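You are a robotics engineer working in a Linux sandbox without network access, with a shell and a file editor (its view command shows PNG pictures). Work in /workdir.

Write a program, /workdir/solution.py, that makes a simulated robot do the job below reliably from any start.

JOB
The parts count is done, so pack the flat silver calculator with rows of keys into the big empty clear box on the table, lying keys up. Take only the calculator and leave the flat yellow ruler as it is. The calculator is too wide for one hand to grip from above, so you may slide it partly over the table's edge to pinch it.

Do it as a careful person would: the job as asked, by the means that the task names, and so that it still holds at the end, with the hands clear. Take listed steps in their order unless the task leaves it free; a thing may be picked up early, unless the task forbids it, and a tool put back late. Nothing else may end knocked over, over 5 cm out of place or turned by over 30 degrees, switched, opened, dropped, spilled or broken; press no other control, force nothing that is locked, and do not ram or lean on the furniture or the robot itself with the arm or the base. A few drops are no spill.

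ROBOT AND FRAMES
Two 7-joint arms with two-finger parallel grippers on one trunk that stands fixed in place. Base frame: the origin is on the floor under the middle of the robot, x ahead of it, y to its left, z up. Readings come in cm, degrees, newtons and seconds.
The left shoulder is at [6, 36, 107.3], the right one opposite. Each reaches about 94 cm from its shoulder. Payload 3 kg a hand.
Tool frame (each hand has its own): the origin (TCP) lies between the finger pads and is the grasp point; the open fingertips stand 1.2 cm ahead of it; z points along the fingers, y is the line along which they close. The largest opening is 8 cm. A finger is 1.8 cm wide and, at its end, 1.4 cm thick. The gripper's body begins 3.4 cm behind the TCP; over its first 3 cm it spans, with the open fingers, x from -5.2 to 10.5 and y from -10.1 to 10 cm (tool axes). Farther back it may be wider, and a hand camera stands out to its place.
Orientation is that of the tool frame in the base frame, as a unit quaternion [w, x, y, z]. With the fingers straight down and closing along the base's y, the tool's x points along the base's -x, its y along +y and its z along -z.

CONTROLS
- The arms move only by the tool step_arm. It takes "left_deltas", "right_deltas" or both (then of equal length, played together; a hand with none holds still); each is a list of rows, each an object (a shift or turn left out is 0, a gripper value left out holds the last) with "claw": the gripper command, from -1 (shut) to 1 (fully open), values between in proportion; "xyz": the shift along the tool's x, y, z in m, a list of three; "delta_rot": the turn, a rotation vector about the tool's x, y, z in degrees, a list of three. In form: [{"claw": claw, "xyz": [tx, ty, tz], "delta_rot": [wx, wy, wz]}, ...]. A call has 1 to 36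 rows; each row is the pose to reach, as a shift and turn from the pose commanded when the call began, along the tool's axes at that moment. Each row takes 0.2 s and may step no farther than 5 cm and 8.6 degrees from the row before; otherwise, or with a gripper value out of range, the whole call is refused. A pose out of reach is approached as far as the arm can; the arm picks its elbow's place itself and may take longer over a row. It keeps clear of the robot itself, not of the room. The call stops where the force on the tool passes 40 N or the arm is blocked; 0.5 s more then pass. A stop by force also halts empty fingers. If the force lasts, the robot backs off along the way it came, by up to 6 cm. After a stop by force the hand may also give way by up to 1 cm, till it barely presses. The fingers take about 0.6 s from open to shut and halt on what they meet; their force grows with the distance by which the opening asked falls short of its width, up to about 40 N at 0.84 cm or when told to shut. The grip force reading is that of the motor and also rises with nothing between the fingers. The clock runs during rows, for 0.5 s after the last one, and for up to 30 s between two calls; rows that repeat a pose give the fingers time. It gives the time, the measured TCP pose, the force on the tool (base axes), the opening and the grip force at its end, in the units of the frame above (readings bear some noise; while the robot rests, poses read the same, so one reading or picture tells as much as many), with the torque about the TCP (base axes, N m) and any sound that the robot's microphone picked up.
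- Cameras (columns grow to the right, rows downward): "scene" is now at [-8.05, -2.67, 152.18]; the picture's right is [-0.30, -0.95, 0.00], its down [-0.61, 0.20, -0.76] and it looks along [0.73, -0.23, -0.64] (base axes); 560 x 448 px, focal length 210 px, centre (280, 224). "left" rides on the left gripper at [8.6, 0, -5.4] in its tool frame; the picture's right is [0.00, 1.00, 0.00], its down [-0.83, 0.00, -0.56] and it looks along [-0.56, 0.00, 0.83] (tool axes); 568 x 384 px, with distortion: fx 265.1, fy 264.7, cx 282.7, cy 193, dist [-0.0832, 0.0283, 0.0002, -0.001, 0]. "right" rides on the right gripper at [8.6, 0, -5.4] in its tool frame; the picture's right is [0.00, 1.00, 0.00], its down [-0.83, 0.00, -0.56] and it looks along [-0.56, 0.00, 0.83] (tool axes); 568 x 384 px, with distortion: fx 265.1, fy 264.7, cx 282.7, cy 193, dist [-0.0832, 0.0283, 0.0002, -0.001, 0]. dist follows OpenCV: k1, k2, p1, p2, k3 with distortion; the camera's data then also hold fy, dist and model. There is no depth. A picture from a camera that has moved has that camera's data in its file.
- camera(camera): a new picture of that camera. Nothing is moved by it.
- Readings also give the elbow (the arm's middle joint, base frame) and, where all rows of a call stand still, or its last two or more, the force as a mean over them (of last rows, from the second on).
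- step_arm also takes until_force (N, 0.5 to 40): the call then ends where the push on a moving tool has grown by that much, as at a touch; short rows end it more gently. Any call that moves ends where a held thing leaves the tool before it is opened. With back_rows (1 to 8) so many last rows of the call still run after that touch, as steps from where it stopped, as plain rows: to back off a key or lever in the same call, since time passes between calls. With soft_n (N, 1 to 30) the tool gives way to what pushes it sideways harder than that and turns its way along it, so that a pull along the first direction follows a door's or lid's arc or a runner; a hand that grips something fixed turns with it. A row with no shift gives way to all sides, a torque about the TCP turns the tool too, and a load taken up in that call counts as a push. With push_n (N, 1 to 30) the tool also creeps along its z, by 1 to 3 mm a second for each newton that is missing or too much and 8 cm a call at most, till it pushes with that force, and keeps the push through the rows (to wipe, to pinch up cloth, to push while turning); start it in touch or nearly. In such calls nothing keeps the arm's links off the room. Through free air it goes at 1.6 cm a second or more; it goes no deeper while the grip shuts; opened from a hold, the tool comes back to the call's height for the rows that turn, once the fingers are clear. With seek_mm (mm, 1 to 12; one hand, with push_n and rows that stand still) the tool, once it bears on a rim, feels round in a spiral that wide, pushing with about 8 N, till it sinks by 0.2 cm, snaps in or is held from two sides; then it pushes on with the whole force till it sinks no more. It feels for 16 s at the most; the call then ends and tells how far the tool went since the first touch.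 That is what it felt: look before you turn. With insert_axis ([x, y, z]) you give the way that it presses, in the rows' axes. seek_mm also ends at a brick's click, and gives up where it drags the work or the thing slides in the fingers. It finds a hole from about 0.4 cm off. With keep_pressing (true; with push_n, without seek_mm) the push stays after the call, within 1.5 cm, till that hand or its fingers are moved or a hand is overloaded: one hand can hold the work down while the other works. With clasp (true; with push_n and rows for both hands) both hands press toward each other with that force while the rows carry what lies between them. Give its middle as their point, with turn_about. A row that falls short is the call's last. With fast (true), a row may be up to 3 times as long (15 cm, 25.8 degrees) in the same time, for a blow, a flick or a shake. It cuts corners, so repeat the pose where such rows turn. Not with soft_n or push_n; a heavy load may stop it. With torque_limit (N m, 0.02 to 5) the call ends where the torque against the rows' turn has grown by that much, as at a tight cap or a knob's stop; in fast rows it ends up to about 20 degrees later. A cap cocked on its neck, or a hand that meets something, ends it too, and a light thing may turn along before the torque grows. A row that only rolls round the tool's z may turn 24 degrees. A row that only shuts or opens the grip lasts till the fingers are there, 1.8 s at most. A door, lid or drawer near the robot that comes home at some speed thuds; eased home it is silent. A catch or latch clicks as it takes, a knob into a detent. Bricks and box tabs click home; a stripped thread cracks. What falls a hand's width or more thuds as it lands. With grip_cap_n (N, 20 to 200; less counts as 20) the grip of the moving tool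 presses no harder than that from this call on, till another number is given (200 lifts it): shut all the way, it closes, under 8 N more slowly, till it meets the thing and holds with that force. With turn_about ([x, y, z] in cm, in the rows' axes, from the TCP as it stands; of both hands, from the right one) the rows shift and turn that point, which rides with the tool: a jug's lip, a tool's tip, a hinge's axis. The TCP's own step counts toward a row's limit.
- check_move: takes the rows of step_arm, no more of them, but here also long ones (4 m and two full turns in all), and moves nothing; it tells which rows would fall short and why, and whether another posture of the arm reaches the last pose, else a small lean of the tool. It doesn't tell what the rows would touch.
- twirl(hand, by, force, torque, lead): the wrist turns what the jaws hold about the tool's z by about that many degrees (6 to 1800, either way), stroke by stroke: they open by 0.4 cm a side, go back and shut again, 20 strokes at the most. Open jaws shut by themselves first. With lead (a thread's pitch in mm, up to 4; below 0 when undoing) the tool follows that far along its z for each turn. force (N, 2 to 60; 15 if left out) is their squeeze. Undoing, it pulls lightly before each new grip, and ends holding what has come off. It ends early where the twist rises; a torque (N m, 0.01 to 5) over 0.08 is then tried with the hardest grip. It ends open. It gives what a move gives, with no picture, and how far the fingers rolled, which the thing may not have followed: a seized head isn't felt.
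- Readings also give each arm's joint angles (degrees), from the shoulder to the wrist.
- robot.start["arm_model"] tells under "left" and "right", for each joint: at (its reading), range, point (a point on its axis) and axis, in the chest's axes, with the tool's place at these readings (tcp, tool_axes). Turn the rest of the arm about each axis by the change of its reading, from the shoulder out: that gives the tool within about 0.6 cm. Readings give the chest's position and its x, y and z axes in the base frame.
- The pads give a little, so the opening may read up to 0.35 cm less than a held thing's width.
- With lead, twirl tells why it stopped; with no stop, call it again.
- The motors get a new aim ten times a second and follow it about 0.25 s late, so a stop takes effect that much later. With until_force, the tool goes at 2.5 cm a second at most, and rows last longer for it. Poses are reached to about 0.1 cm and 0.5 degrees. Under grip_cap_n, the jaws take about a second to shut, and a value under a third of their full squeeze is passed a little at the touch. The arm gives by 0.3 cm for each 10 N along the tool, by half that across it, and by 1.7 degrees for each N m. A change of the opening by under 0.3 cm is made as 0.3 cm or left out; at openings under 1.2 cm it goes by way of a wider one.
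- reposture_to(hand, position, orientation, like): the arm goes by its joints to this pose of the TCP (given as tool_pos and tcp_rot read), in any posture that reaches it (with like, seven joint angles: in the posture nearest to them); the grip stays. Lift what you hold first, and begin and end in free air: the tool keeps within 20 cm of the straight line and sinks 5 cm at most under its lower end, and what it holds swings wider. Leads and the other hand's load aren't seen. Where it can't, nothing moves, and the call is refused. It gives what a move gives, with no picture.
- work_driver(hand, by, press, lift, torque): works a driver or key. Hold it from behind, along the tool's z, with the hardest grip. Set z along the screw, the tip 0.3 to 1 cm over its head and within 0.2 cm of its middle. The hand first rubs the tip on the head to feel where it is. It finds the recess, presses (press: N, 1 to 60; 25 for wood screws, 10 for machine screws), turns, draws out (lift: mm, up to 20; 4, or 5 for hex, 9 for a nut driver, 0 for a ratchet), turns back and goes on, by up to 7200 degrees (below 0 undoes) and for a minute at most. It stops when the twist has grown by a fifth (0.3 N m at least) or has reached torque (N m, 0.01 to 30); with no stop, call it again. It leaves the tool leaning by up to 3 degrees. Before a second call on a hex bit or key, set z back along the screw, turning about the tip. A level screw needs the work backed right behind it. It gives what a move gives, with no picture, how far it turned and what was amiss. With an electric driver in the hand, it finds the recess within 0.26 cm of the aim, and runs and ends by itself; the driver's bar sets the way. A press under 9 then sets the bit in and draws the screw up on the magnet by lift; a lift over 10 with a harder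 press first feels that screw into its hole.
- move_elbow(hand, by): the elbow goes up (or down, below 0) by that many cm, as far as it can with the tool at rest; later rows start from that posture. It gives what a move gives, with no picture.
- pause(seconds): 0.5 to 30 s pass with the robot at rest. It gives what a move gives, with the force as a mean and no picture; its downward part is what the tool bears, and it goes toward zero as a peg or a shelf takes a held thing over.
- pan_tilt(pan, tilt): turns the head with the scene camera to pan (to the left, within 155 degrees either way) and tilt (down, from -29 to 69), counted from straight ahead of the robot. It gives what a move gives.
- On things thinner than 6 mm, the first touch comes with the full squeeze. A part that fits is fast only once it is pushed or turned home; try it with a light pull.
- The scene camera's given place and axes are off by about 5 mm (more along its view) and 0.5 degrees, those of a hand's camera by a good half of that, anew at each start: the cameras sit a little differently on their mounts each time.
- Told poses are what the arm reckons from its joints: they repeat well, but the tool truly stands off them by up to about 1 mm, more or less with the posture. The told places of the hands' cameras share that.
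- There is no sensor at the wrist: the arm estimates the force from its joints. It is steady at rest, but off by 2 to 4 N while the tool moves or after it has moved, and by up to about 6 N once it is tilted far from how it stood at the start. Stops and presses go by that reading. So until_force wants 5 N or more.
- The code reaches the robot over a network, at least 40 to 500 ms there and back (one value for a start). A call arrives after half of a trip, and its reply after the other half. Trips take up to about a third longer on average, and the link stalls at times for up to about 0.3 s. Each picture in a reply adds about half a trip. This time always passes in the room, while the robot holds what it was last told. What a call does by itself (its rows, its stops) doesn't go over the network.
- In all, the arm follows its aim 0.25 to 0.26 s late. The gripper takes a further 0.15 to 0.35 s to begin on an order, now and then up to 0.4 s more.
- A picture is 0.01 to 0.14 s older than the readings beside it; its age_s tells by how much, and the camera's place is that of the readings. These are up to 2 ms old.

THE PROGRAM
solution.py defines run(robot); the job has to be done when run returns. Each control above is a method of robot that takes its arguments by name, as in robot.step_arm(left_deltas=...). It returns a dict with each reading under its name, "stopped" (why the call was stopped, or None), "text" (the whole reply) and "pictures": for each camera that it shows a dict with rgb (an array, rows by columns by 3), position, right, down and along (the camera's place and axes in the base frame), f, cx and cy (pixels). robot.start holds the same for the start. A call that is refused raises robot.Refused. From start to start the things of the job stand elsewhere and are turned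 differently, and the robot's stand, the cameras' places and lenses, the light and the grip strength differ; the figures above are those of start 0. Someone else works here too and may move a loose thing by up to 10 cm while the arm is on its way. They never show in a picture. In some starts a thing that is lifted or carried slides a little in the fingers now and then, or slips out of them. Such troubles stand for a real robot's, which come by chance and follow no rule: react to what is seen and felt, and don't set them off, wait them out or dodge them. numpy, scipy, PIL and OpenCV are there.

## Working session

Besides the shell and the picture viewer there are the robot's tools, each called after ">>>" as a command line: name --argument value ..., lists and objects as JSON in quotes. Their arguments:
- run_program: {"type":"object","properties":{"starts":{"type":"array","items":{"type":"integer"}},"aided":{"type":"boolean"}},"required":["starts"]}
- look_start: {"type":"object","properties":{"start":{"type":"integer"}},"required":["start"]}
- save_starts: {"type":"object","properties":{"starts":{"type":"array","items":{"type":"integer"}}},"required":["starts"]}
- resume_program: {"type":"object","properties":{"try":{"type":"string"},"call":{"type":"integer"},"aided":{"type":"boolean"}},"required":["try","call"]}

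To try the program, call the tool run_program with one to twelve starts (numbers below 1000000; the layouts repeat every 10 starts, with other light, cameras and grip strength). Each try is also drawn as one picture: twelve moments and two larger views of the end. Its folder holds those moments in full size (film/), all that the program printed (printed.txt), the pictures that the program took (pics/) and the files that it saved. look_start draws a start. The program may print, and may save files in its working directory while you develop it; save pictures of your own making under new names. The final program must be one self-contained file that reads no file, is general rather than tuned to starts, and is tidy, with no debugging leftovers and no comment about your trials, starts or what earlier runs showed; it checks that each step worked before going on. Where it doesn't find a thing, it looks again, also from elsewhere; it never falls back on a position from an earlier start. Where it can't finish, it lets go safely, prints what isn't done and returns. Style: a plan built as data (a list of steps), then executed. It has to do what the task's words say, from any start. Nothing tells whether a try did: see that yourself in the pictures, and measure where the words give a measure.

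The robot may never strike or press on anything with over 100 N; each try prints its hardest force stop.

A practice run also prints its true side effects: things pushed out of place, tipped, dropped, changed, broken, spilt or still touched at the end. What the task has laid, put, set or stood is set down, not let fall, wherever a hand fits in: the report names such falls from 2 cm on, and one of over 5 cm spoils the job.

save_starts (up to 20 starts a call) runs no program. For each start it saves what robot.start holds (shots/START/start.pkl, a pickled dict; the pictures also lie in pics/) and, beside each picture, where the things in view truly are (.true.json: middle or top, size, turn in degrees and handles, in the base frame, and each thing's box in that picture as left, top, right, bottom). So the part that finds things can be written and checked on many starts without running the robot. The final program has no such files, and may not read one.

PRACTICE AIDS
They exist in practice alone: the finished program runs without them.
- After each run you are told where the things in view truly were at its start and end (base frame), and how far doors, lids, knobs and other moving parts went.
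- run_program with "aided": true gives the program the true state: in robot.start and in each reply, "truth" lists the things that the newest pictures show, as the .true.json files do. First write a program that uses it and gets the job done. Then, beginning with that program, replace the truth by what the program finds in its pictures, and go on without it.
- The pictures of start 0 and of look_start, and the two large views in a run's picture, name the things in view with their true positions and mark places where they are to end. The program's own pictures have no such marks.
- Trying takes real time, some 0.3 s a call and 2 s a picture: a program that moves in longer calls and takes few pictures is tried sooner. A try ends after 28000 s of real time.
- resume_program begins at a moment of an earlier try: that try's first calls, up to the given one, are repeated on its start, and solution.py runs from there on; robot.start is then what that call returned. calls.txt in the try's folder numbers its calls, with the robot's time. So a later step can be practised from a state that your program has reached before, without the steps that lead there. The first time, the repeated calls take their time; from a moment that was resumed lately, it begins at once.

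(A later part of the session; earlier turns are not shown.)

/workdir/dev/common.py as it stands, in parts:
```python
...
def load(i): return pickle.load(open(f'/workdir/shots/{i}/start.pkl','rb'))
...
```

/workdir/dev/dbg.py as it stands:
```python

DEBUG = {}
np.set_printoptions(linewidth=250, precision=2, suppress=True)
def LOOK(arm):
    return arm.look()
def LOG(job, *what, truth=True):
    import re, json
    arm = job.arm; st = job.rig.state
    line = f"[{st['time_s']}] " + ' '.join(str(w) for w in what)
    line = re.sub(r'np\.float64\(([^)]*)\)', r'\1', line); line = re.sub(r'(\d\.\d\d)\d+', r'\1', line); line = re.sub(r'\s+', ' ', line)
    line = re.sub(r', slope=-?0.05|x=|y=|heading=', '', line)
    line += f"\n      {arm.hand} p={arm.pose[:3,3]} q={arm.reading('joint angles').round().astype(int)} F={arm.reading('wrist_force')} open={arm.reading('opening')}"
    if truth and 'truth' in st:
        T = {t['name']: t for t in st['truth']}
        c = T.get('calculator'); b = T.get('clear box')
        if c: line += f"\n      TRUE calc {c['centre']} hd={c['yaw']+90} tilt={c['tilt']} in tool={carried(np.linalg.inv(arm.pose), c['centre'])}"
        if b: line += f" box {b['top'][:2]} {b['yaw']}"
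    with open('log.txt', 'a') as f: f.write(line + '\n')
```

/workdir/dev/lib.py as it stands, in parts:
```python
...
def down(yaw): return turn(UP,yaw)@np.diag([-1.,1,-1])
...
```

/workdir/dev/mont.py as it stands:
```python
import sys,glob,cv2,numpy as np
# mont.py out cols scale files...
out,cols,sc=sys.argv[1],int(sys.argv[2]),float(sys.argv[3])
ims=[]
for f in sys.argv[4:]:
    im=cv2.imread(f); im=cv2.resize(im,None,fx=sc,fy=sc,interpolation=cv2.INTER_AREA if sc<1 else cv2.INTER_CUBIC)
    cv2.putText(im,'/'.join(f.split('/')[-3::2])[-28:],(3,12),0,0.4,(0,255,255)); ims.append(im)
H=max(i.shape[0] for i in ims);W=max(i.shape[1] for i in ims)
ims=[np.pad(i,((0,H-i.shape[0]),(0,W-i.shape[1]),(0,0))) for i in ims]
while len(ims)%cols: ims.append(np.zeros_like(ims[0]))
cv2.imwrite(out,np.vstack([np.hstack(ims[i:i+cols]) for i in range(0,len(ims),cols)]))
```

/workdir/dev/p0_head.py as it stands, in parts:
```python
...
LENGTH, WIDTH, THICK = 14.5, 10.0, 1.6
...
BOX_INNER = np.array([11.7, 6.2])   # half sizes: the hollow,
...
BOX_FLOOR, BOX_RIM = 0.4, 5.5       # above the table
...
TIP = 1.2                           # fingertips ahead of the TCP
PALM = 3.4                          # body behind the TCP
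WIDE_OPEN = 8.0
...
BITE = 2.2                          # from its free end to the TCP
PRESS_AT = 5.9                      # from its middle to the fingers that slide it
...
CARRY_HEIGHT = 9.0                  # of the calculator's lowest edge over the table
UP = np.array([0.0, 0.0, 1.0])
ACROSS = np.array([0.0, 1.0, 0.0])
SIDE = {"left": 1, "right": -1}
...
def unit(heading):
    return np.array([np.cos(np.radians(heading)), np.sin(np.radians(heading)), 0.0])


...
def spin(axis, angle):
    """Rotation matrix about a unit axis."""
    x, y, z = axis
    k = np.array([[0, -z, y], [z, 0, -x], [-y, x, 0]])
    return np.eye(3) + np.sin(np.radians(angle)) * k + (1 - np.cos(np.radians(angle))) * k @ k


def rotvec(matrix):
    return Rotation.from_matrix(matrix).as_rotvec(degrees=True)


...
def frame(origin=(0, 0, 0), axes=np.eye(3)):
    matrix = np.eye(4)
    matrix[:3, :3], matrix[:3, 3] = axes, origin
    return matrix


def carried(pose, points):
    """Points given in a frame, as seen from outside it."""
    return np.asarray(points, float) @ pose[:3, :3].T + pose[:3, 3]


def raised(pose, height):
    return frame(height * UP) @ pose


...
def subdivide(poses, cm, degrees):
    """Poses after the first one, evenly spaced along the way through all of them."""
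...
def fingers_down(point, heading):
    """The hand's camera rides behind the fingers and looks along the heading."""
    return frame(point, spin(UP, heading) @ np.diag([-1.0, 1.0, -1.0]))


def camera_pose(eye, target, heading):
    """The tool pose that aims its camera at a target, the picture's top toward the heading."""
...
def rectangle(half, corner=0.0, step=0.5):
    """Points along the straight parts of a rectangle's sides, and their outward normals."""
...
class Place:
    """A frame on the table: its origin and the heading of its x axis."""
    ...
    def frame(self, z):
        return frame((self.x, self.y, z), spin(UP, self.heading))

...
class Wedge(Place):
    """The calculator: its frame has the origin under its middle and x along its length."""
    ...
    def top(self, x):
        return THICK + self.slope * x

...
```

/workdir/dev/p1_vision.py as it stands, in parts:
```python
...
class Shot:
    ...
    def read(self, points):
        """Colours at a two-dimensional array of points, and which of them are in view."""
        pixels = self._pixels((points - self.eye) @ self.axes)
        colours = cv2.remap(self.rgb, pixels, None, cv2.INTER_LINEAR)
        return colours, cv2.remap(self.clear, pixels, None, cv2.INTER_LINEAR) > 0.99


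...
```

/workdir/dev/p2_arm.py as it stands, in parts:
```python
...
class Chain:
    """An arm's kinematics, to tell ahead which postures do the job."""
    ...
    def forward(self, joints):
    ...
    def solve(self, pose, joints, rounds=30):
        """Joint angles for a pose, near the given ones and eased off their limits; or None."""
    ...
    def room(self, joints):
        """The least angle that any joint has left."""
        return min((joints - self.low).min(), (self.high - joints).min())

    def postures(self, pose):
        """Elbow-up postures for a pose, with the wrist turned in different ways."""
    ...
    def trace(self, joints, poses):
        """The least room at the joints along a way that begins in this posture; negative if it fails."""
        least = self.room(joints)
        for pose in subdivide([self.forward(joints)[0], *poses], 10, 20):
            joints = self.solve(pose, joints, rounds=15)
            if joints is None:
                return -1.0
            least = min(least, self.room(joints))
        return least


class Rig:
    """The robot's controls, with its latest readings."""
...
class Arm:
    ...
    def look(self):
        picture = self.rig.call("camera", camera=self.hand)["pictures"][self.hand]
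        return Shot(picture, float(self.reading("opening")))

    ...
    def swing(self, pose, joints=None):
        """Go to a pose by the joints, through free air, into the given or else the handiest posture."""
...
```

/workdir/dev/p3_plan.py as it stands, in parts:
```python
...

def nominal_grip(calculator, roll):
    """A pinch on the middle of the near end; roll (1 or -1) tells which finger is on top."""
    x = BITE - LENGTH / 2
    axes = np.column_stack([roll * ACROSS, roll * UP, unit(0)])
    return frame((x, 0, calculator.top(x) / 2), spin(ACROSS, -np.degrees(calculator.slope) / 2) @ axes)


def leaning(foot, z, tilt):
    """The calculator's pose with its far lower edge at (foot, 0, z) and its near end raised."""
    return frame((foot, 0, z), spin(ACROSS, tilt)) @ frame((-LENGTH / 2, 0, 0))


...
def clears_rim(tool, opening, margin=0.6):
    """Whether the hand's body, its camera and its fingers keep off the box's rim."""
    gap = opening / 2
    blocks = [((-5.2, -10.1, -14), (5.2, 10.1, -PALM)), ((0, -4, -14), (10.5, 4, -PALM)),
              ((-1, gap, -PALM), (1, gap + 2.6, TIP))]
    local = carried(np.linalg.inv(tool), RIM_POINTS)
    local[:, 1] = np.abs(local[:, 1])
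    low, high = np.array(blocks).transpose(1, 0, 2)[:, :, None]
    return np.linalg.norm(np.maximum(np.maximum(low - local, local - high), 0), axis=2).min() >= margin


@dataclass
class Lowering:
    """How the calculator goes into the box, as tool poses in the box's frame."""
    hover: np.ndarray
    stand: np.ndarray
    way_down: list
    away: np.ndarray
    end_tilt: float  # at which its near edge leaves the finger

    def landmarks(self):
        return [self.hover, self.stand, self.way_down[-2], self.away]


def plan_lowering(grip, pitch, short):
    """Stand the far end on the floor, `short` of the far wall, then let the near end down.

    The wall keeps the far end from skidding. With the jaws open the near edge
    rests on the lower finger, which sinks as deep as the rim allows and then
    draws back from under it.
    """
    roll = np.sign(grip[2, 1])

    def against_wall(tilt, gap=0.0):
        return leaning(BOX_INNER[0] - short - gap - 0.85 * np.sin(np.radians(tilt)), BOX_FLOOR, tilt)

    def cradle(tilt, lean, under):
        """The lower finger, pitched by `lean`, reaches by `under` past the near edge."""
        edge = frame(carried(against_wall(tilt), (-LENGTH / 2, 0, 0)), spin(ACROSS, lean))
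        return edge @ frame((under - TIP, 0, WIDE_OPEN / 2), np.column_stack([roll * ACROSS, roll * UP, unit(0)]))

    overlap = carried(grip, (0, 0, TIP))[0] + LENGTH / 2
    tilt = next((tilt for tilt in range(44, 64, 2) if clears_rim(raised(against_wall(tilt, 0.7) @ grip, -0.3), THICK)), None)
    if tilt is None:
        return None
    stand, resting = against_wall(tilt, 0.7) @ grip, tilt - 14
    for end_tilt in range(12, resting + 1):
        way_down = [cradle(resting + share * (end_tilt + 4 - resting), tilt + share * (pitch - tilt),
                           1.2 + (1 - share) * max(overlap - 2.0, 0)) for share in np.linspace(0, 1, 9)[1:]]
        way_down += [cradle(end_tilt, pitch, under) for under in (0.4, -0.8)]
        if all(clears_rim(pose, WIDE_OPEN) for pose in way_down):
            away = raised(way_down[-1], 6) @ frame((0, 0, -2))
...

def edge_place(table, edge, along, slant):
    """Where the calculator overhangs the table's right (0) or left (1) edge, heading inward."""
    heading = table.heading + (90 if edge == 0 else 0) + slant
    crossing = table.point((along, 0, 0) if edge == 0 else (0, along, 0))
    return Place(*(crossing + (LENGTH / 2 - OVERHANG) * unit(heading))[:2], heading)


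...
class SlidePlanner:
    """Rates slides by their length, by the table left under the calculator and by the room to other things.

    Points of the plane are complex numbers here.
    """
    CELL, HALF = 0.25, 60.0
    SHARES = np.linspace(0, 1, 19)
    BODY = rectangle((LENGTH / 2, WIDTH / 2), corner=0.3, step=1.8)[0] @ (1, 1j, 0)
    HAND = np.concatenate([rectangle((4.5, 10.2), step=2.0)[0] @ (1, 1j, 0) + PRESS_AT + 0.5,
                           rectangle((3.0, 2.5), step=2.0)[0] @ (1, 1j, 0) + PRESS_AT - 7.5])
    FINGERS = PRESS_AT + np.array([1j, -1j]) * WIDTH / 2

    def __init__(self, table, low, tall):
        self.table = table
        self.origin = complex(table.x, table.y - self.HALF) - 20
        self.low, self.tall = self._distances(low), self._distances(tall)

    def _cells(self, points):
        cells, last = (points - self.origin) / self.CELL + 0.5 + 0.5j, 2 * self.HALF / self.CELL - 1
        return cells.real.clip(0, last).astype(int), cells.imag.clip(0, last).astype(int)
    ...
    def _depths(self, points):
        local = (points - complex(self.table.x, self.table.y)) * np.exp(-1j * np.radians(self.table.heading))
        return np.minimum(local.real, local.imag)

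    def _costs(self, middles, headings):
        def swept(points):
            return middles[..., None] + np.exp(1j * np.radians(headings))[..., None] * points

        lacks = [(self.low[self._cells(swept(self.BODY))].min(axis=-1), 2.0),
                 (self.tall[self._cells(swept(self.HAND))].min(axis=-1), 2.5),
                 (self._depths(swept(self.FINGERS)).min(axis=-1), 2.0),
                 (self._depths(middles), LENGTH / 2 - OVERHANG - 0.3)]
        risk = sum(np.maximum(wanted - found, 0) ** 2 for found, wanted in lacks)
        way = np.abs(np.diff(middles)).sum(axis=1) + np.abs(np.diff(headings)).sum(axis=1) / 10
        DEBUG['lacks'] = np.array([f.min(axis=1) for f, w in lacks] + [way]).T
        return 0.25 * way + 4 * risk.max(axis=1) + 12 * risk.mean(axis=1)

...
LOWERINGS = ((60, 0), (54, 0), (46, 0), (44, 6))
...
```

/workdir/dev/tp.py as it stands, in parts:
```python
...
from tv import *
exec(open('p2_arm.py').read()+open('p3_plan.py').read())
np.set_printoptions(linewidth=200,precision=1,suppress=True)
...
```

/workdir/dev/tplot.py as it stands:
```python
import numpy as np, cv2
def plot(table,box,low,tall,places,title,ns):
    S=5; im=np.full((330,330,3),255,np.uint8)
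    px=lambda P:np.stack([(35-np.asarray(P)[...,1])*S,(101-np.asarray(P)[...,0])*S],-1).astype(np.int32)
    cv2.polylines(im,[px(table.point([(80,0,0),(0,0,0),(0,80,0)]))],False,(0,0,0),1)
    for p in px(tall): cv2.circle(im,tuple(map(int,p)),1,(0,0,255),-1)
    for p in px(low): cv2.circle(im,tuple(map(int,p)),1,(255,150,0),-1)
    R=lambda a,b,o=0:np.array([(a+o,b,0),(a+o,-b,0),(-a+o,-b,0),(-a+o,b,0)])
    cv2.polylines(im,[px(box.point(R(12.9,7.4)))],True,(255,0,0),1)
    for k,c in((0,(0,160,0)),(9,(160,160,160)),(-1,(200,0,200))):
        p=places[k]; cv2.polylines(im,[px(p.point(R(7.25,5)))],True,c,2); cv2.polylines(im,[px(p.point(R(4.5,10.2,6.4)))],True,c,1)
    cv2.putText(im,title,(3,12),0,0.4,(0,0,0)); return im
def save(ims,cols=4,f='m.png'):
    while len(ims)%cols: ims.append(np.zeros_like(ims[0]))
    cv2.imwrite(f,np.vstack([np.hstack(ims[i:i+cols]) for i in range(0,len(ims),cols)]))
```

```bash
cd /workdir/runs; cut -c1-420 009_start21/log.txt; echo; cut -c1-900 009_start24/log.txt
```

```text
[6.5] survey Wedge(59.16, 5.11, 264.79) Place(81.08, -7.62, 88.18) Place(42.81, 7.38, -44.72)
      right p=[ 59.43   3.03 118.49] q=[  22    4   19  108  -35   45 -120] F=[ 0.3 -0.5 -0.6] open=8.01
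      TRUE calc [59.0, 4.7, 76.0] hd=265.0 tilt=0 in tool=[-26.02  -1.73  33.59] box [80.8, -8.1] 88.0
[6.5] method Method(hand='right', roll=1, goal=Wedge(60.18, -6.35, 427.27), box_88.18, posture=array([-12.91, 11.04, 13.89, 143.22, 110.98, 79.24, -66.83]), cost=21.65) (21.65, 29.26)
      right p=[ 59.43   3.03 118.49] q=[  22    4   19  108  -35   45 -120] F=[ 0.3 -0.5 -0.6] open=8.01
[19.9] hover 6.96 [ 2.75 2.55 2.16 2.46 27.85] Wedge(59.16, 5.11, 264.79) Wedge(58.63, 4.68, 264.72)
      right p=[58.71 -0.81 86.21] q=[ 70  38 -39 107  32  47 109] F=[ 0.1  0.4 -0.5] open=7.0
      TRUE calc [59.0, 4.7, 76.0] hd=265.0 tilt=0 in tool=[ 5.51 -0.21 10.21] box [80.8, -8.1] 88.0
[24.1] touch -1.18 Wedge(59.75, 4.82, 262.51)
      right p=[58.62 -0.79 76.96] q=[ 65  48 -33 104  40  40 105] F=[ 0.   1.6 -0.8] open=7.0
      TRUE calc [55.8, 8.7, 76.0] hd=264.0 tilt=0 in tool=[ 9.2  -3.67  0.96] box [80.8, -8.1] 88.0
[28.1] FAIL step() ~~~~^^ File "solution.py", line 843, in slide arm.move(*way[1:], cm=0.8, degrees=3.5, push_n=PRESS_FORCE) ~~~~~~~~^^^^^^^^^^^^^^^^^^^^^^^^^^^^^^^^^^^^^^^^^^^^^^^^^^^ File "solution.py", line 563, in move raise Trouble(f"the {self.hand} arm was stopped: {stopped}") <run_path>.Trouble: the right arm was stopped: stopped in row 7 (right hand): the force on the tool passed its limit at 40 N (the readin
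      right p=[60.57 -0.77 76.25] q=[ 60  50 -29 100  36  40  90] F=[-1.2 -0.3  0.1] open=7.0
      TRUE calc [55.8, 8.7, 76.0] hd=264.0 tilt=0 in tool=[10.22 -2.84  0.26] box [80.8, -8.1] 88.0

[5.5] survey Wedge(64.51, 5.75, 315.55) Place(86.14, 4.42, 46.98) Place(46.10, 17.66, -45.37)
      right p=[ 59.39   3.04 118.52] q=[  12    4   28  108  -36   45 -119] F=[-0.5  2.3  0.5] open=8.01
      TRUE calc [64.8, 5.7, 76.0] hd=-44.0 tilt=0 in tool=[-21.55  -2.53  37.06] box [86.3, 4.2] -132.0
[5.5] method Method(hand='right', roll=1, goal=Wedge(61.20, 5.86, 426.62), box_46.98, posture=array([ -7.03, 15.76, 25.5 , 136.94, 125.98, 68.42, -71.45]), cost=77.11) (77.11, 33.01)
      right p=[ 59.39   3.04 118.52] q=[  12    4   28  108  -36   45 -119] F=[-0.5  2.3  0.5] open=8.01
[16.6] hover 26.46 [ 1.1 3.8 -0.16 2.46 14.42] Wedge(64.51, 5.75, 315.55) Wedge(64.64, 5.43, 315.67)
      right p=[68.75  1.7  86.23] q=[ 44  48 -18  80  16  55  67] F=[ 0.4  0.2 -1.6] open=6.99
      TRUE calc [64.8, 5.7, 76.0] hd=-44.0 tilt=0 in tool=[ 5.62  0.09 10.23] box [86.3, 4.2] -132.0
[19.8] touch 0.03 Wedge(64.37, 5.53, 315.83)
      right p=[68.79  1.57 78.18] q=[ 43  56 -16  78  18  49  66] F=[-0.9 -0.1  0.6] open=6.99
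      TRUE calc [64.8, 5.7, 76.0] hd=-44.0 tilt=0 in tool=[5.74 0.16 2.17] box [86.3, 4.2] -132.0
[31.0] slid Wedge(61.08, 6.23, 425.49) Wedge(61.20, 5.86, 426.62)
      right p=[61.95  7.65 98.14] q=[ 33  34   6  84  -4  63 -26] F=[ 0.3  0.8 -1.1] open=6.99
      TRUE calc [60.9, 6.0, 76.0] hd=66.0 tilt=0 in tool=[ 1.89  0.28 22.14] box [86.3, 4.2] -132.0
[35.0] check 60 -1.0 {'stopped': None, 'text': 'right hand would fall short: row 9, 10, 11 (row 9: the arm is stretched; short by 2.2 cm and 0.0 degrees; another posture of the arm reaches the last pose)', 'right hand would fall short': 'row 9, 10, 11 (row 9: the arm is stretched; short by 2.2 cm and 0.0 degrees; another posture of the arm reaches the last pose)', 'truth': [{'name': 'calculator', 'centre': [60.9, 6.0, 76.0], 'size': [10.0, 14.5, 2.0], 'yaw': -24.0, 'tilt': 0, 'foot_top_z': [75.0, 77.0]}, {'name': 'clear box', 'top': [86.3, 4.2, 75.4], 'size': [23.4, 12.4], 'yaw': -132.0}, {'name': 'ruler', 'centre': [130.0, 40.7, 75.1], 'size': [31.2, 3.4, 0.3], 'yaw': 128.0, 'tilt': 0, 'foot_top_z': [75.0, 75.3]}, {'name': 'big clear box', 'centre': [86.3, 4.2, 77.7], 'size': [25.0, 14.0, 5.5], 'yaw': -132.0, 'tilt': 0, 'foot_top_z': [75.0, 80.5]}, {'name': 'finished cord lock', 'centre
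      right p=[56.11 -4.82 98.59] q=[ -5  15  25 138 128  68 -72] F=[ 2.4 -0.7 -1. ] open=6.99
[35.0] check 54 -1.0 {'stopped': None, 'text': 'right hand would fall short: row 9, 10 (row 9: the arm is stretched; short by 2.2 cm and 0.0 degrees; another posture of the arm reaches the last pose)', 'right hand would fall short': 'row 9, 10 (row 9: the arm is stretched; short by 2.2 cm and 0.0 degrees; another posture of the arm reaches the last pose)', 'truth': [{'name': 'calculator', 'centre': [60.9, 6.0, 76.0], 'size': [10.0, 14.5, 2.0], 'yaw': -24.0, 'tilt': 0, 'foot_top_z': [75.0, 77.0]}, {'name': 'clear box', 'top': [86.3, 4.2, 75.4], 'size': [23.4, 12.4], 'yaw': -132.0}, {'name': 'ruler', 'centre': [130.0, 40.7, 75.1], 'size': [31.2, 3.4, 0.3], 'yaw': 128.0, 'tilt': 0, 'foot_top_z': [75.0, 75.3]}, {'name': 'big clear box', 'centre': [86.3, 4.2, 77.7], 'size': [25.0, 14.0, 5.5], 'yaw': -132.0, 'tilt': 0, 'foot_top_z': [75.0, 80.5]}, {'name': 'finished cord lock', 'centre': [91.0
      right p=[56.11 -4.82 98.59] q=[ -5  15  25 138 128  68 -72] F=[ 2.4 -0.7 -1. ] open=6.99
[35.0] check 46 3.04 {'stopped': None, 'text': 'right hand would fall short: row 9 (row 9: the arm is stretched; short by 2.2 cm and 0.0 degrees; another posture of the arm reaches the last pose)', 'right hand would fall short': 'row 9 (row 9: the arm is stretched; short by 2.2 cm and 0.0 degrees; another posture of the arm reaches the last pose)', 'truth': [{'name': 'calculator', 'centre': [60.9, 6.0, 76.0], 'size': [10.0, 14.5, 2.0], 'yaw': -24.0, 'tilt': 0, 'foot_top_z': [75.0, 77.0]}, {'name': 'clear box', 'top': [86.3, 4.2, 75.4], 'size': [23.4, 12.4], 'yaw': -132.0}, {'name': 'ruler', 'centre': [130.0, 40.7, 75.1], 'size': [31.2, 3.4, 0.3], 'yaw': 128.0, 'tilt': 0, 'foot_top_z': [75.0, 75.3]}, {'name':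 'big clear box', 'centre': [86.3, 4.2, 77.7], 'size': [25.0, 14.0, 5.5], 'yaw': -132.0, 'tilt': 0, 'foot_top_z': [75.0, 80.5]}, {'name': 'finished cord lock', 'centre': [91.0, -20.1,
      right p=[56.11 -4.82 98.59] q=[ -5  15  25 138 128  68 -72] F=[ 2.4 -0.7 -1. ] open=6.99
[36.8] pre Wedge(61.39, 6.48, 425.50)
      right p=[56.08 -4.68 86.46] q=[ -3  35  20 131 126  73 -85] F=[ 0.4 -0.8 -0.2] open=6.0
      TRUE calc [60.9, 6.0, 76.0] hd=66.0 tilt=0 in tool=[  0.03 -10.83  11.37] box [86.3, 4.2] -132.0
[42.2] pinched
      right p=[58.89  1.7  75.68] q=[  4  57  19 111 127  71 -90] F=[ 1.4  0.7 -0.5] open=1.35
      TRUE calc [60.9, 6.0, 76.0] hd=66.0 tilt=0 in tool=[-0.05  0.18  4.75] box [86.3, 4.2] -132.0
[46.2] lifted None (np.int64(3), np.int64(11), np.int64(30))
      right p=[60.65  5.12 92.99] q=[ 17  28  24 112  87  12 -24] F=[ 1.  -0.6 -1. ] open=1.35
      TRUE calc [62.2, 8.4, 89.9] hd=66.0 tilt=44 in tool=[-0.06  0.17  4.76] box [86.3, 4.2] -132.0
[49.7] hover Place(86.09, 4.16, 47.50) (np.int64(17), np.int64(37), np.int64(82))
      right p=[87.52  5.9  93.11] q=[30 72 -8 39 45 28 41] F=[-0.3  0.9 -1.5] open=1.35
      TRUE calc [90.0, 8.6, 90.0] hd=48.0 tilt=44 in tool=[0.02 0.17 4.8 ] box [86.3, 4.2] -132.0
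[54.3] stood False 1.19
      right p=[87.28  5.75 85.61] q=[20 88 23 24  3 26 53] F=[0.1 1.4 0.1] open=1.35
      TRUE calc [89.8, 8.4, 82.5] hd=47.0 tilt=44 in tool=[-0.02  0.18  4.8 ] box [86.3, 4.2] -132.0
[57.2] open
      right p=[87.28  5.75 85.65] q=[21 88 23 24  3 26 53] F=[0.8 1.2 1.1] open=8.01
      TRUE calc [89.4, 8.1, 80.2] hd=48.0 tilt=33 in tool=[ 0.07 -1.88  6.02] box [86.3, 4.2] -132.0
[59.0] FAIL Traceback (most recent call last): File "solution.py", line 904, in run step() ~~~~^^ File "solution.py", line 889, in place arm.move(*[base @ pose for pose in low.way_down[:-1]], cm=0.4, degrees=2) ~~~~~~~~^^^^^^^^^^^^^^^^^^^^^^^^^^^^^^^^^^^^^^^^^^^^^^^^^^^^^^^^^^^^^^^^^ File "solution.py", line 566, in move raise Trouble(f"the {self.hand} arm fell {distance:.1f} cm and {angle:.0f} degrees short") <run_path>.Trouble: the right arm fell 2.3 cm and 3 degrees short 
      right p=[87.21  5.76 85.4 ] q=[20 88 24 24  2 26 54] F=[-1.2 -1.8  1. ] open=8.01
      TRUE calc [89.5, 8.2, 80.0] hd=47.0 tilt=31 in tool=[ 0.03 -1.68  6.13] box [86.3, 4.2] -132.0
```

```bash
cd /workdir/runs; cut -c1-300 009_start27/log.txt
```

```text
[5.6] survey Wedge(57.58, 11.53, 81.13) Place(78.06, -4.43, 148.96) Place(46.15, 10.58, -44.64)
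      right p=[ 59.39   3.   118.48] q=[  20    4   21  108  -36   45 -119] F=[ 0.5 -1.2 -2.5] open=8.0
      TRUE calc [57.8, 11.4, 76.0] hd=81.0 tilt=0 in tool=[-26.9   -8.37  32.92] box [78.5, -5.1] 148.0
[5.6] method Method(hand='left', roll=-1, goal=Wedge(54.93, 15.97, 293.35), box_-31.03, posture=array([-17.18, 2.04, 2.86, 152.01, 97.36, 84.46, -64.27]), cost=25.34) (25.34, 21.99)
      right p=[ 59.39   3.   118.48] q=[  20    4   21  108  -36   45 -119] F=[ 0.5 -1.2 -2.5] open=8.0
[16.5] hover 10.15 [4.2 1.8 1. 2.46 8.4 ] Wedge(57.58, 11.53, 261.13) Wedge(57.83, 11.83, 260.46)
      left p=[56.59  5.67 85.45] q=[ 10  27  22 118 -15  37 -58] F=[1.3 1.2 1.6] open=7.0
      TRUE calc [57.8, 11.4, 76.0] hd=81.0 tilt=0 in tool=[5.91 0.35 9.41] box [78.5, -5.1] 148.0
[20.0] touch 0.14 Wedge(57.66, 11.90, 260.85)
      left p=[56.71  5.72 77.6 ] q=[ 13  37  17 116 -21  30 -54] F=[ 0.8 -0.2  1.6] open=7.0
      TRUE calc [57.8, 11.4, 76.0] hd=81.0 tilt=0 in tool=[5.78 0.2  1.62] box [78.5, -5.1] 148.0
[27.2] slid Wedge(54.86, 16.27, 291.66) Wedge(54.93, 15.97, 293.35)
      left p=[55.77 14.11 97.5 ] q=[  7   6  17 126  -2  48 -41] F=[ 0.1  1.8 -0.9] open=7.0
      TRUE calc [55.2, 15.9, 76.0] hd=112.0 tilt=0 in tool=[ 1.83  0.21 21.5 ] box [78.5, -5.1] 148.0
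[30.6] check 60 23.69 {'stopped': None, 'text': 'every row is in reach', 'every row is in reach': '', 'truth': [{'name': 'calculator', 'centre': [55.2, 15.9, 76.0], 'size': [10.0, 14.5, 2.0], 'yaw': 22.0, 'tilt': 0, 'foot_top_z': [75.0, 77.0]}, {'name': 'clear box', 'top': [78.5, -5.1, 75.4], 'size'
      left p=[50.44 27.45 99.26] q=[-17   3   2 150  95  86 -64] F=[1.2 1.1 0.5] open=7.0
[32.3] pre Wedge(55.26, 15.69, 291.53)
      left p=[50.32 27.47 87.2 ] q=[-17  25   2 144  96  87 -79] F=[-0.5  1.9  0.8] open=6.0
      TRUE calc [55.2, 15.9, 76.0] hd=112.0 tilt=0 in tool=[-0.23 10.86 12.85] box [78.5, -5.1] 148.0
[37.7] pinched
      left p=[52.96 20.99 75.99] q=[-13  46   7 130 103  82 -87] F=[0.  3.1 0.2] open=1.89
      TRUE calc [55.2, 15.9, 76.0] hd=112.0 tilt=0 in tool=[-0.17 -0.19  5.56] box [78.5, -5.1] 148.0
[42.0] lifted Place(78.42, -5.48, 327.09) (np.int64(19), np.int64(75), np.int64(132))
      left p=[54.51 17.19 93.24] q=[  5   4  11 140  83  33 -35] F=[ 0.3  2.3 -1.5] open=1.89
      TRUE calc [56.1, 13.5, 89.4] hd=111.0 tilt=44 in tool=[-0.13 -0.18  5.55] box [78.5, -5.1] 148.0
[46.6] hover None (np.int64(7), np.int64(60), np.int64(87))
      left p=[80.02 -5.59 93.27] q=[ 46  54 -19  76  51  11  53] F=[ 1.1  2.1 -2.9] open=1.91
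      TRUE calc [83.5, -7.5, 89.3] hd=149.0 tilt=44 in tool=[-0.15 -0.07  5.61] box [78.5, -5.1] 148.0
[51.2] stood True 0.26
      left p=[80.03 -5.55 84.89] q=[ 41  63 -11  70  53   4  48] F=[ 0.9  1.7 -1.3] open=1.91
      TRUE calc [83.6, -7.5, 81.1] hd=149.0 tilt=43 in tool=[-0.16 -0.2   5.55] box [78.5, -5.1] 148.0
[54.7] open
      left p=[79.98 -5.52 84.9 ] q=[ 41  63 -11  70  53   5  47] F=[ 0.   1.5 -1.8] open=7.96
      TRUE calc [83.2, -7.3, 79.7] hd=148.0 tilt=29 in tool=[-0.17  1.04  6.28] box [78.5, -5.1] 148.0
[58.1] low
      left p=[78.4  -4.67 81.05] q=[ 47  65 -24  69  45  23  64] F=[ 0.8  0.7 -1.1] open=7.95
      TRUE calc [82.7, -7.0, 76.4] hd=148.0 tilt=0 in tool=[-0.2  -1.95  6.46] box [78.6, -5.2] 148.0
[68.6] end Wedge(83.12, -6.73, 148.26) 0.60 Place(78.96, -4.88, 328.27)
      left p=[ 63.23  -4.45 104.85] q=[ 100   39  -70  118  -11    6 -120] F=[2.2 0.9 0. ] open=7.95
      TRUE calc [82.7, -7.0, 76.4] hd=148.0 tilt=0 in tool=[-11.23   2.48  32.6 ] box [78.6, -5.2] 148.0
```

```bash
cd /workdir/dev; cat > tq.py <<'EOF'
from tp import *
s=load(0); c=Chain(s,'right')
q=np.array([20,88,23,24,3,26,53.]); P,pts,ax=c.forward(q); print(P[:3,3],pts[[0,3,5]],np.linalg.norm(pts[5]-pts[1]))
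b=Place(86.14,4.42,46.98); g=nominal_grip(Wedge(0,0,0),1)
for pitch,short in LOWERINGS:
  l=plan_lowering(g,pitch,short)
  for p in l.landmarks():
    p=b.frame(75)@p; print(pitch,short,p[:3,3],[x.round() for x in c.postures(p)])
for e in (20,24,27,30,35,40,45,50): q[3]=e; P,pts,ax=c.forward(q); print(e,np.linalg.norm(pts[5]-pts[1]))
print(s['arm_model']['right']['range'], s['arm_model']['right']['point'])
EOF
python3 tq.py; grep -o "right hand would fall short.\{0,200\}" ../runs/009_start24/log.txt | head -1; cat ../runs/009_start24/calls.txt | tail -8
```

```text
[87.8  4.9 86.1] [[  6.  -36.  107.3]
 [ 34.8 -22.1 100.8]
 [ 70.1  -5.9  94.7]] 71.91475881726856
60 0 [87.5  5.9 93. ] [array([29., 72., -6., 40., 42., 28., 42.])]
60 0 [87.5  5.9 84.4] []
60 0 [86.4  4.7 81.1] []
60 0 [85.3  3.5 89.9] [array([ 31.,  71., -13.,  41.,  31.,  43.,  54.])]
54 0 [87.5  5.9 93. ] [array([29., 72., -6., 40., 42., 28., 42.])]
54 0 [87.5  5.9 84.4] []
54 0 [86.3  4.6 82.4] []
54 0 [85.1  3.3 91. ] [array([ 33.,  64., -13.,  53.,  41.,  34.,  45.])]
46 0 [87.5  5.9 93. ] [array([29., 72., -6., 40., 42., 28., 42.])]
46 0 [87.5  5.9 84.4] []
46 0 [86.2  4.5 83.7] [array([29., 78., -5., 41., 44., 24., 38.])]
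46 0 [84.7  2.9 92. ] [array([32., 60., -9., 61., 53., 24., 31.]), array([ 8., 62., 27., 65., -4., 16., 60.])]
44 6 [84.3  2.4 94.1] [array([ 33.,  57., -12.,  63.,  46.,  29.,  38.]), array([ 9., 59., 25., 66., -5., 23., 63.])]
44 6 [84.3  2.4 85.5] [array([ 32.,  66., -10.,  58.,  50.,  25.,  34.]), array([10., 68., 25., 61., -6., 18., 61.])]
44 6 [82.3  0.3 84.7] [array([29., 60., -3., 69., 70., 17., 10.]), array([ 2., 66., 32., 76., -8.,  4., 57.])]
44 6 [80.7 -1.4 93. ] [array([29., 47., -4., 81., 66., 18., 12.]), array([-2., 53., 34., 87., -4.,  6., 57.])]
20 71.81130660521427
24 71.91475881726856
27 71.93534012017263
30 71.90703829433853
35 71.75130898052798
40 71.46016661487025
45 71.03417977605936
50 70.47418081126479
[[-164.0, 164.0], [-99.0, 99.0], [-164.0, 164.0], [6.0, 174.0], [-164.0, 164.0], [-33.0, 179.0], [-209.0, 119.0]] [[6.0, -36.0, 0.0], [6.0, -36.0, 0.0], [5.99, -36.0, 31.6], [14.23, -35.56, 31.6], [51.79, -33.53, 20.29], [51.79, -33.53, 20.29], [60.57, -33.06, 9.59]]
right hand would fall short: row 9, 10, 11 (row 9: the arm is stretched; short by 2.2 cm and 0.0 degrees; another posture of the arm reaches the last pose)', 'right hand would fall short': 'row 9, 10, 11 (row 9: the arm is stre
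27 49.7 s step_arm
28 49.7 s camera
29 52.4 s step_arm
30 54.3 s step_arm
31 54.4 s camera
32 57.2 s step_arm
33 57.3 s camera
34 59.0 s step_arm
```

```bash
cd /workdir/dev; python3 - <<'EOF'
s=open('p2_arm.py').read()
s=s.replace('''        for pose in subdivide([self.forward(joints)[0], *poses], 10, 20):
            joints = self.solve(pose, joints, rounds=15)
            if joints is None:
                return -1.0
            least = min(least, self.room(joints))
''','''        for leg in zip([self.forward(joints)[0], *poses], poses):
            for pose in subdivide(leg, 12, 24):
                joints = self.solve(pose, joints, rounds=15)
                if joints is None:
                    return -1.0
                least = min(least, self.room(joints))
''')
open('p2_arm.py','w').write(s)
s=open('p3_plan.py').read()
a=s.index("def nominal_grip"); b=s.index("def leaning")
s=s[:a]+'''def pinch_axes(roll, skew):
    """Fingers level and `skew` off the x axis; roll (1 or -1) tells which finger is on top."""
    along = unit(roll * skew)
    return np.column_stack([np.cross(roll * UP, along), roll * UP, along])


def nominal_grip(calculator, roll, skew):
    """A pinch on the middle of the near end."""
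    x = BITE - LENGTH / 2
    return frame((x, 0, calculator.top(x) / 2), spin(ACROSS, -np.degrees(calculator.slope) / 2) @ pinch_axes(roll, skew))


'''+s[b:]
a=s.index("def plan_lowering"); b=s.index("def edge_place")
s=s[:a]+'''@dataclass
class Style:
    """A way into the box. The less gentle ones need less reach."""
    pitch: float      # of the fingers as they let go
    gap: float = 0.3  # from the far end to the wall as it is set on the floor
    short: float = 0  # of the wall it stays by this much, and may skid that far
    skew: float = 0   # of the fingers against the calculator's length


def plan_lowering(grip, style):
    """Stand the far end on the floor by the far wall, then let the near end down.

    The wall keeps the far end from skidding. With the jaws open the near edge
    rests on the lower finger, which sinks as deep as the rim allows and then
    draws back from under it.
    """
    axes = pinch_axes(np.sign(grip[2, 1]), style.skew)

    def against_wall(tilt, gap=0.0):
        return leaning(BOX_INNER[0] - style.short - gap - 0.85 * np.sin(np.radians(tilt)), BOX_FLOOR, tilt)

    def cradle(tilt, pitch, under):
        """The lower finger reaches by `under` past the near edge."""
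        edge = frame(carried(against_wall(tilt), (-LENGTH / 2, 0, 0)), spin(ACROSS, pitch))
        return edge @ frame((under, 0, WIDE_OPEN / 2) - TIP * axes[:, 2], axes)

    overlap = carried(grip, (0, 0, TIP))[0] + LENGTH / 2 - 0.7 * style.gap - 0.8
    for tilt in range(40, 66, 2):
        stand, resting = against_wall(tilt, style.gap) @ grip, tilt - 14
        if not clears_rim(raised(stand, -0.3), THICK):
            continue
        for end_tilt in range(12, resting + 1):
            way_down = [cradle(resting + share * (min(end_tilt + 3, resting) - resting), tilt + share * (style.pitch - tilt),
                               1.3 + (1 - share) * max(overlap - 1.3, 0)) for share in np.linspace(0, 1, 7)[1:]]
            way_down += [cradle(end_tilt, style.pitch, under) for under in (0.4, -0.8)]
            if all(clears_rim(pose, WIDE_OPEN) for pose in way_down):
                away = raised(way_down[-1], 6) @ frame((0, 0, -2))
                return Lowering(raised(stand, CARRY_HEIGHT - BOX_FLOOR), stand, way_down, away, end_tilt)
    return None


'''+s[b:]
s=s.replace("self.stand, self.way_down[-2], self.away]","raised(self.stand, -0.5), self.way_down[2], self.way_down[-3], self.way_down[-2], self.away]")
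s=s.replace("    FINGERS = PRESS_AT + np.array([1j, -1j]) * WIDTH / 2\n","")
s=s.replace("(self._depths(swept(self.FINGERS)).min(axis=-1), 2.0)","(self._depths(swept(PRESS_AT))[..., 0], 4.5)")
open('p3_plan.py','w').write(s)
EOF
cat > tq.py <<'EOF'
from tp import *
from multiprocessing import Pool
s=load(0); ch={h:Chain(s,h) for h in SIDE}
ST=[Style(60),Style(54,1.2),Style(46,2.0),Style(54,1.2,0,15),Style(54,1.2,0,30),Style(54,1.2,0,45),Style(46,0,6),Style(46,0,6,25),Style(50,0,6,45)]
L={}
for i,st in enumerate(ST):
  for roll in(1,-1):
    g=nominal_grip(Wedge(0,0,0),roll,st.skew); L[i,roll]=l=plan_lowering(g,st)
  print(i,st,l and (l.end_tilt,rotvec((l.stand@np.linalg.inv(g))[:3,:3])[1].round(),l.stand[:3,3]))
def f(a):
  x,y,yaw=a
  for i in range(len(ST)):
    for h,hd,roll in product(SIDE,(yaw,yaw-180),(1,-1)):
      if abs(hd)>125 or L[i,roll] is None: continue
      P=[Place(x,y,hd).frame(75)@p for p in L[i,roll].landmarks()]
      if np.linalg.norm((P[1]@[0,0,-21,1])[:3]-ch[h].points[0])>82: continue
      if any(ch[h].trace(q,P)>5 for q in ch[h].postures(P[0])): return str(i)
  return '-'
with Pool() as p:
  for x,y in((86.3,4.2),(86,-12),(83,-4),(86,-4),(89,-4),(92,-4),(80,-4)):
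    print(x,y,' '.join(p.map(f,[(x,y,yaw) for yaw in range(0,180,10)])))
EOF
nproc; time python3 tq.py
```

```text
2
0 Style(pitch=60, gap=0.3, short=0, skew=0) (12, np.float64(40.0), array([1.9, 0. , 8.8]))
1 Style(pitch=54, gap=1.2, short=0, skew=0) (16, np.float64(42.0), array([1.2, 0. , 9.1]))
2 Style(pitch=46, gap=2.0, short=0, skew=0) (20, np.float64(44.0), array([0.7, 0. , 9.4]))
3 Style(pitch=54, gap=1.2, short=0, skew=15) (30, np.float64(56.0), array([ 3.5,  0. , 11. ]))
4 Style(pitch=54, gap=1.2, short=0, skew=30) (36, np.float64(62.0), array([ 4.6,  0. , 11.6]))
5 Style(pitch=54, gap=1.2, short=0, skew=45) None
6 Style(pitch=46, gap=0, short=6, skew=0) (24, np.float64(52.0), array([-2. ,  0. , 10.5]))
7 Style(pitch=46, gap=0, short=6, skew=25) (37, np.float64(60.0), array([-0.6,  0. , 11.4]))
8 Style(pitch=50, gap=0, short=6, skew=45) None
86.3 4.2 0 0 1 2 2 3 4 4 4 3 3 2 1 0 0 0 0 0
86 -12 0 0 0 0 0 0 0 0 0 3 3 3 3 1 0 0 0 0
83 -4 0 0 0 0 0 0 0 0 0 1 3 1 1 0 0 0 0 0
86 -4 0 0 0 0 0 0 0 1 3 3 3 4 4 2 2 2 1 0
89 -4 2 2 2 2 2 2 6 7 7 4 4 4 4 7 6 6 6 2
92 -4 6 6 6 6 6 - - - - - - - - - - - - -
80 -4 0 0 0 0 0 0 0 0 0 0 0 0 0 0 0 0 0 0
real	0m17.066s
user	0m29.398s
sys	0m0.104s
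```

```bash
cd /workdir/dev; cat > e6.py <<'EOF'
def run(robot):
    rig=Rig(robot); L,R=rig.arms['left'],rig.arms['right']
    L.swing(camera_pose((50,22,112),(50,-10,112),0)@frame())
    for hd in (0,90,180):
        R.swing(fingers_down((50,-10,108),-hd))
        L.look()
EOF
cat p0_head.py p1_vision.py p2_arm.py p3_plan.py dbg.py e6.py > ../solution.py
```

```text
(no output)
```

>>> run_program --starts '[1]' --aided true

```text
start 1: the program ran to its end; ended at 20 s after 7 calls; force stops 0; side effects: none; picture: runs/010_start1/film.png
truly, at the start (base frame, cm): calculator middle [59.0, 4.7, 76.0], turned 175.0 degrees; clear box top [80.8, -8.1, 75.4], turned 88.0 degrees; ruler middle [112.3, 44.5, 75.1], turned 128.0 degrees; hand brush middle [74.8, 23.9, 78.9], turned 45.0 degrees; finished cord lock middle [86.1, -33.9, 76.0], turned 114.0 degrees; finished cord lock middle [87.4, -30.8, 76.0], turned 143.0 degrees; cord lock button middle [87.9, -30.2, 76.0], slid to -0.0 (shut 0.0, open 0.4); cord lock button middle [88.0, -35.8, 76.0], slid to -0.0 (shut 0.0, open 0.4); finished cord lock middle [87.9, -36.5, 76.0], turned 171.0 degrees; cord lock button middle [89.3, -28.5, 76.0], slid to -0.0 (shut 0.0, open 0.4); finished cord lock middle [89.6, -32.7, 76.0], turned 120.0 degrees; finished cord lock middle [90.0, -28.1, 76.0], turned -63.0 degrees; big clear box middle [80.8, -8.1, 77.7], turned 88.0 degrees; cord lock button middle [90.3, -32.3, 76.0], slid to -0.0 (shut 0.0, open 0.4); finished cord lock middle [92.0, -29.9, 76.0], turned 131.0 degrees; red plate middle [91.9, -33.1, 76.1], turned -45.0 degrees
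truly, at the end (base frame, cm): calculator middle [59.0, 4.7, 76.0], turned 175.0 degrees; clear box top [80.8, -8.1, 75.4], turned 88.0 degrees; big clear box middle [80.8, -8.1, 77.7], turned 88.0 degrees
truly, parts that move: cord lock button slides from 0 (shut) to 4 (open) mm: -0 at the start, -0 to -0 on the way, -0 at the end
```

```bash
cd /workdir; ls runs/010_start1/pics/*.png; python3 dev/mont.py dev/m.png 2 1 $(ls runs/010_start1/pics/*left.png | tail -3)
```

```text
runs/010_start1/pics/000_left.png
runs/010_start1/pics/000_right.png
runs/010_start1/pics/000_scene.png
runs/010_start1/pics/004_left.png
runs/010_start1/pics/006_left.png
runs/010_start1/pics/009_left.png
```

View /workdir/dev/m.png

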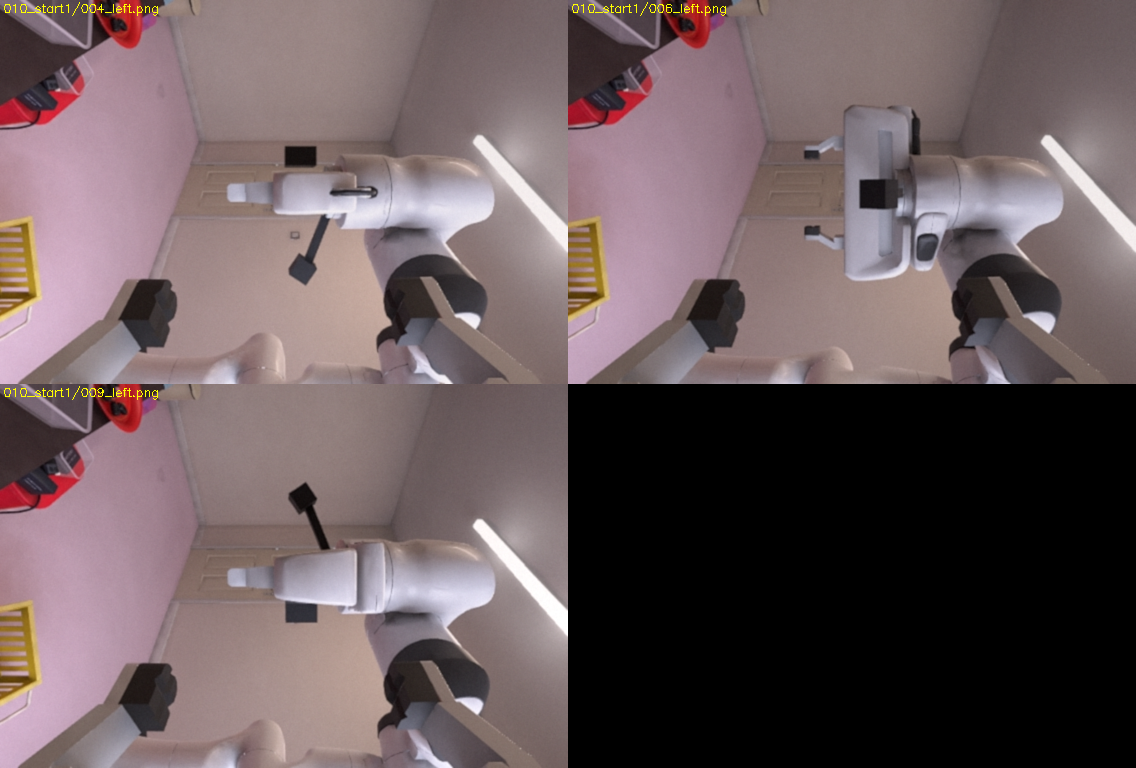

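```bash
cd /workdir/dev; python3 - <<'EOF'
s=open('p3_plan.py').read()
s=s.replace("""    blocks = [((-5.2, -10.1, -14), (5.2, 10.1, -PALM)), ((0, -4, -14), (10.5, 4, -PALM)),
              ((-1, gap, -PALM), (1, gap + 2.6, TIP))]""","""    blocks = [((-3.6, -10.1, -14), (3.6, 10.1, -PALM)), ((-5.2, -2.5, -14), (10.5, 2.5, -PALM)),
              ((-1, gap, -PALM), (1, gap + 2.6, TIP))]""")
s=s.replace("""    HAND = np.concatenate([rectangle((4.5, 10.2), step=2.0)[0] @ (1, 1j, 0) + PRESS_AT + 0.5,
                           rectangle((3.0, 2.5), step=2.0)[0] @ (1, 1j, 0) + PRESS_AT - 7.5])""","""    HAND = np.concatenate([rectangle((3.2, 10.2), step=2.0)[0] @ (1, 1j, 0) + PRESS_AT,
                           rectangle((7.8, 1.8), step=2.0)[0] @ (1, 1j, 0) + PRESS_AT - 2.7])""")
open('p3_plan.py','w').write(s)
s=open('tq.py').read()
s=s.replace("Style(54,1.2,0,15),Style(54,1.2,0,30),Style(54,1.2,0,45),Style(46,0,6),Style(46,0,6,25),Style(50,0,6,45)","Style(54,1.2,0,15),Style(46,0,6),Style(54,1.2,0,30),Style(46,0,6,25),Style(58,1.2,0,45)")
open('tq.py','w').write(s)
EOF
python3 tq.py
```

```text
0 Style(pitch=60, gap=0.3, short=0, skew=0) (12, np.float64(40.0), array([1.9, 0. , 8.8]))
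1 Style(pitch=54, gap=1.2, short=0, skew=0) (16, np.float64(42.0), array([1.2, 0. , 9.1]))
2 Style(pitch=46, gap=2.0, short=0, skew=0) (20, np.float64(44.0), array([0.7, 0. , 9.4]))
3 Style(pitch=54, gap=1.2, short=0, skew=15) (16, np.float64(42.0), array([1.2, 0. , 9.1]))
4 Style(pitch=46, gap=0, short=6, skew=0) (24, np.float64(52.0), array([-2. ,  0. , 10.5]))
5 Style(pitch=54, gap=1.2, short=0, skew=30) (31, np.float64(54.0), array([ 3.1,  0. , 10.7]))
6 Style(pitch=46, gap=0, short=6, skew=25) (36, np.float64(54.0), array([-1.7,  0. , 10.7]))
7 Style(pitch=58, gap=1.2, short=0, skew=45) (37, np.float64(60.0), array([ 4.2,  0. , 11.4]))
86.3 4.2 0 0 1 2 2 3 4 5 5 3 3 2 1 0 0 0 0 0
86 -12 0 0 0 0 0 0 0 0 0 3 3 3 3 1 0 0 0 0
83 -4 0 0 0 0 0 0 0 0 0 1 3 1 1 0 0 0 0 0
86 -4 0 0 0 0 0 0 0 1 3 3 3 4 4 2 2 2 1 0
89 -4 2 2 2 2 2 2 3 3 5 5 5 6 5 5 4 4 4 2
92 -4 4 4 4 4 4 6 6 6 - - - - - - - 6 6 6
80 -4 0 0 0 0 0 0 0 0 0 0 0 0 0 0 0 0 0 0
```

```bash
cd /workdir; ls runs/009_start21/pics/*.png runs/009_start27/pics/*.png runs/009_start24/pics/*.png | sed 's/.*start//' | tr '\n' ' '; python3 dev/mont.py dev/m.png 3 0.7 $(ls runs/009_start21/pics/*.png | tail -3) $(ls runs/009_start27/pics/*.png | tail -9)
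```

```text
21/pics/000_left.png 21/pics/000_right.png 21/pics/000_scene.png 21/pics/004_right.png 21/pics/008_right.png 21/pics/012_right.png 24/pics/000_left.png 24/pics/000_right.png 24/pics/000_scene.png 24/pics/004_right.png 24/pics/008_right.png 24/pics/011_right.png 24/pics/018_right.png 24/pics/025_right.png 24/pics/030_right.png 24/pics/032_right.png 24/pics/035_right.png 24/pics/038_right.png 24/pics/041_right.png 27/pics/000_left.png 27/pics/000_right.png 27/pics/000_scene.png 27/pics/004_right.png 27/pics/009_left.png 27/pics/013_left.png 27/pics/019_left.png 27/pics/024_left.png 27/pics/029_left.png 27/pics/031_left.png 27/pics/034_left.png 27/pics/037_left.png 27/pics/040_left.png 27/pics/042_left.png 27/pics/049_left.png 
```

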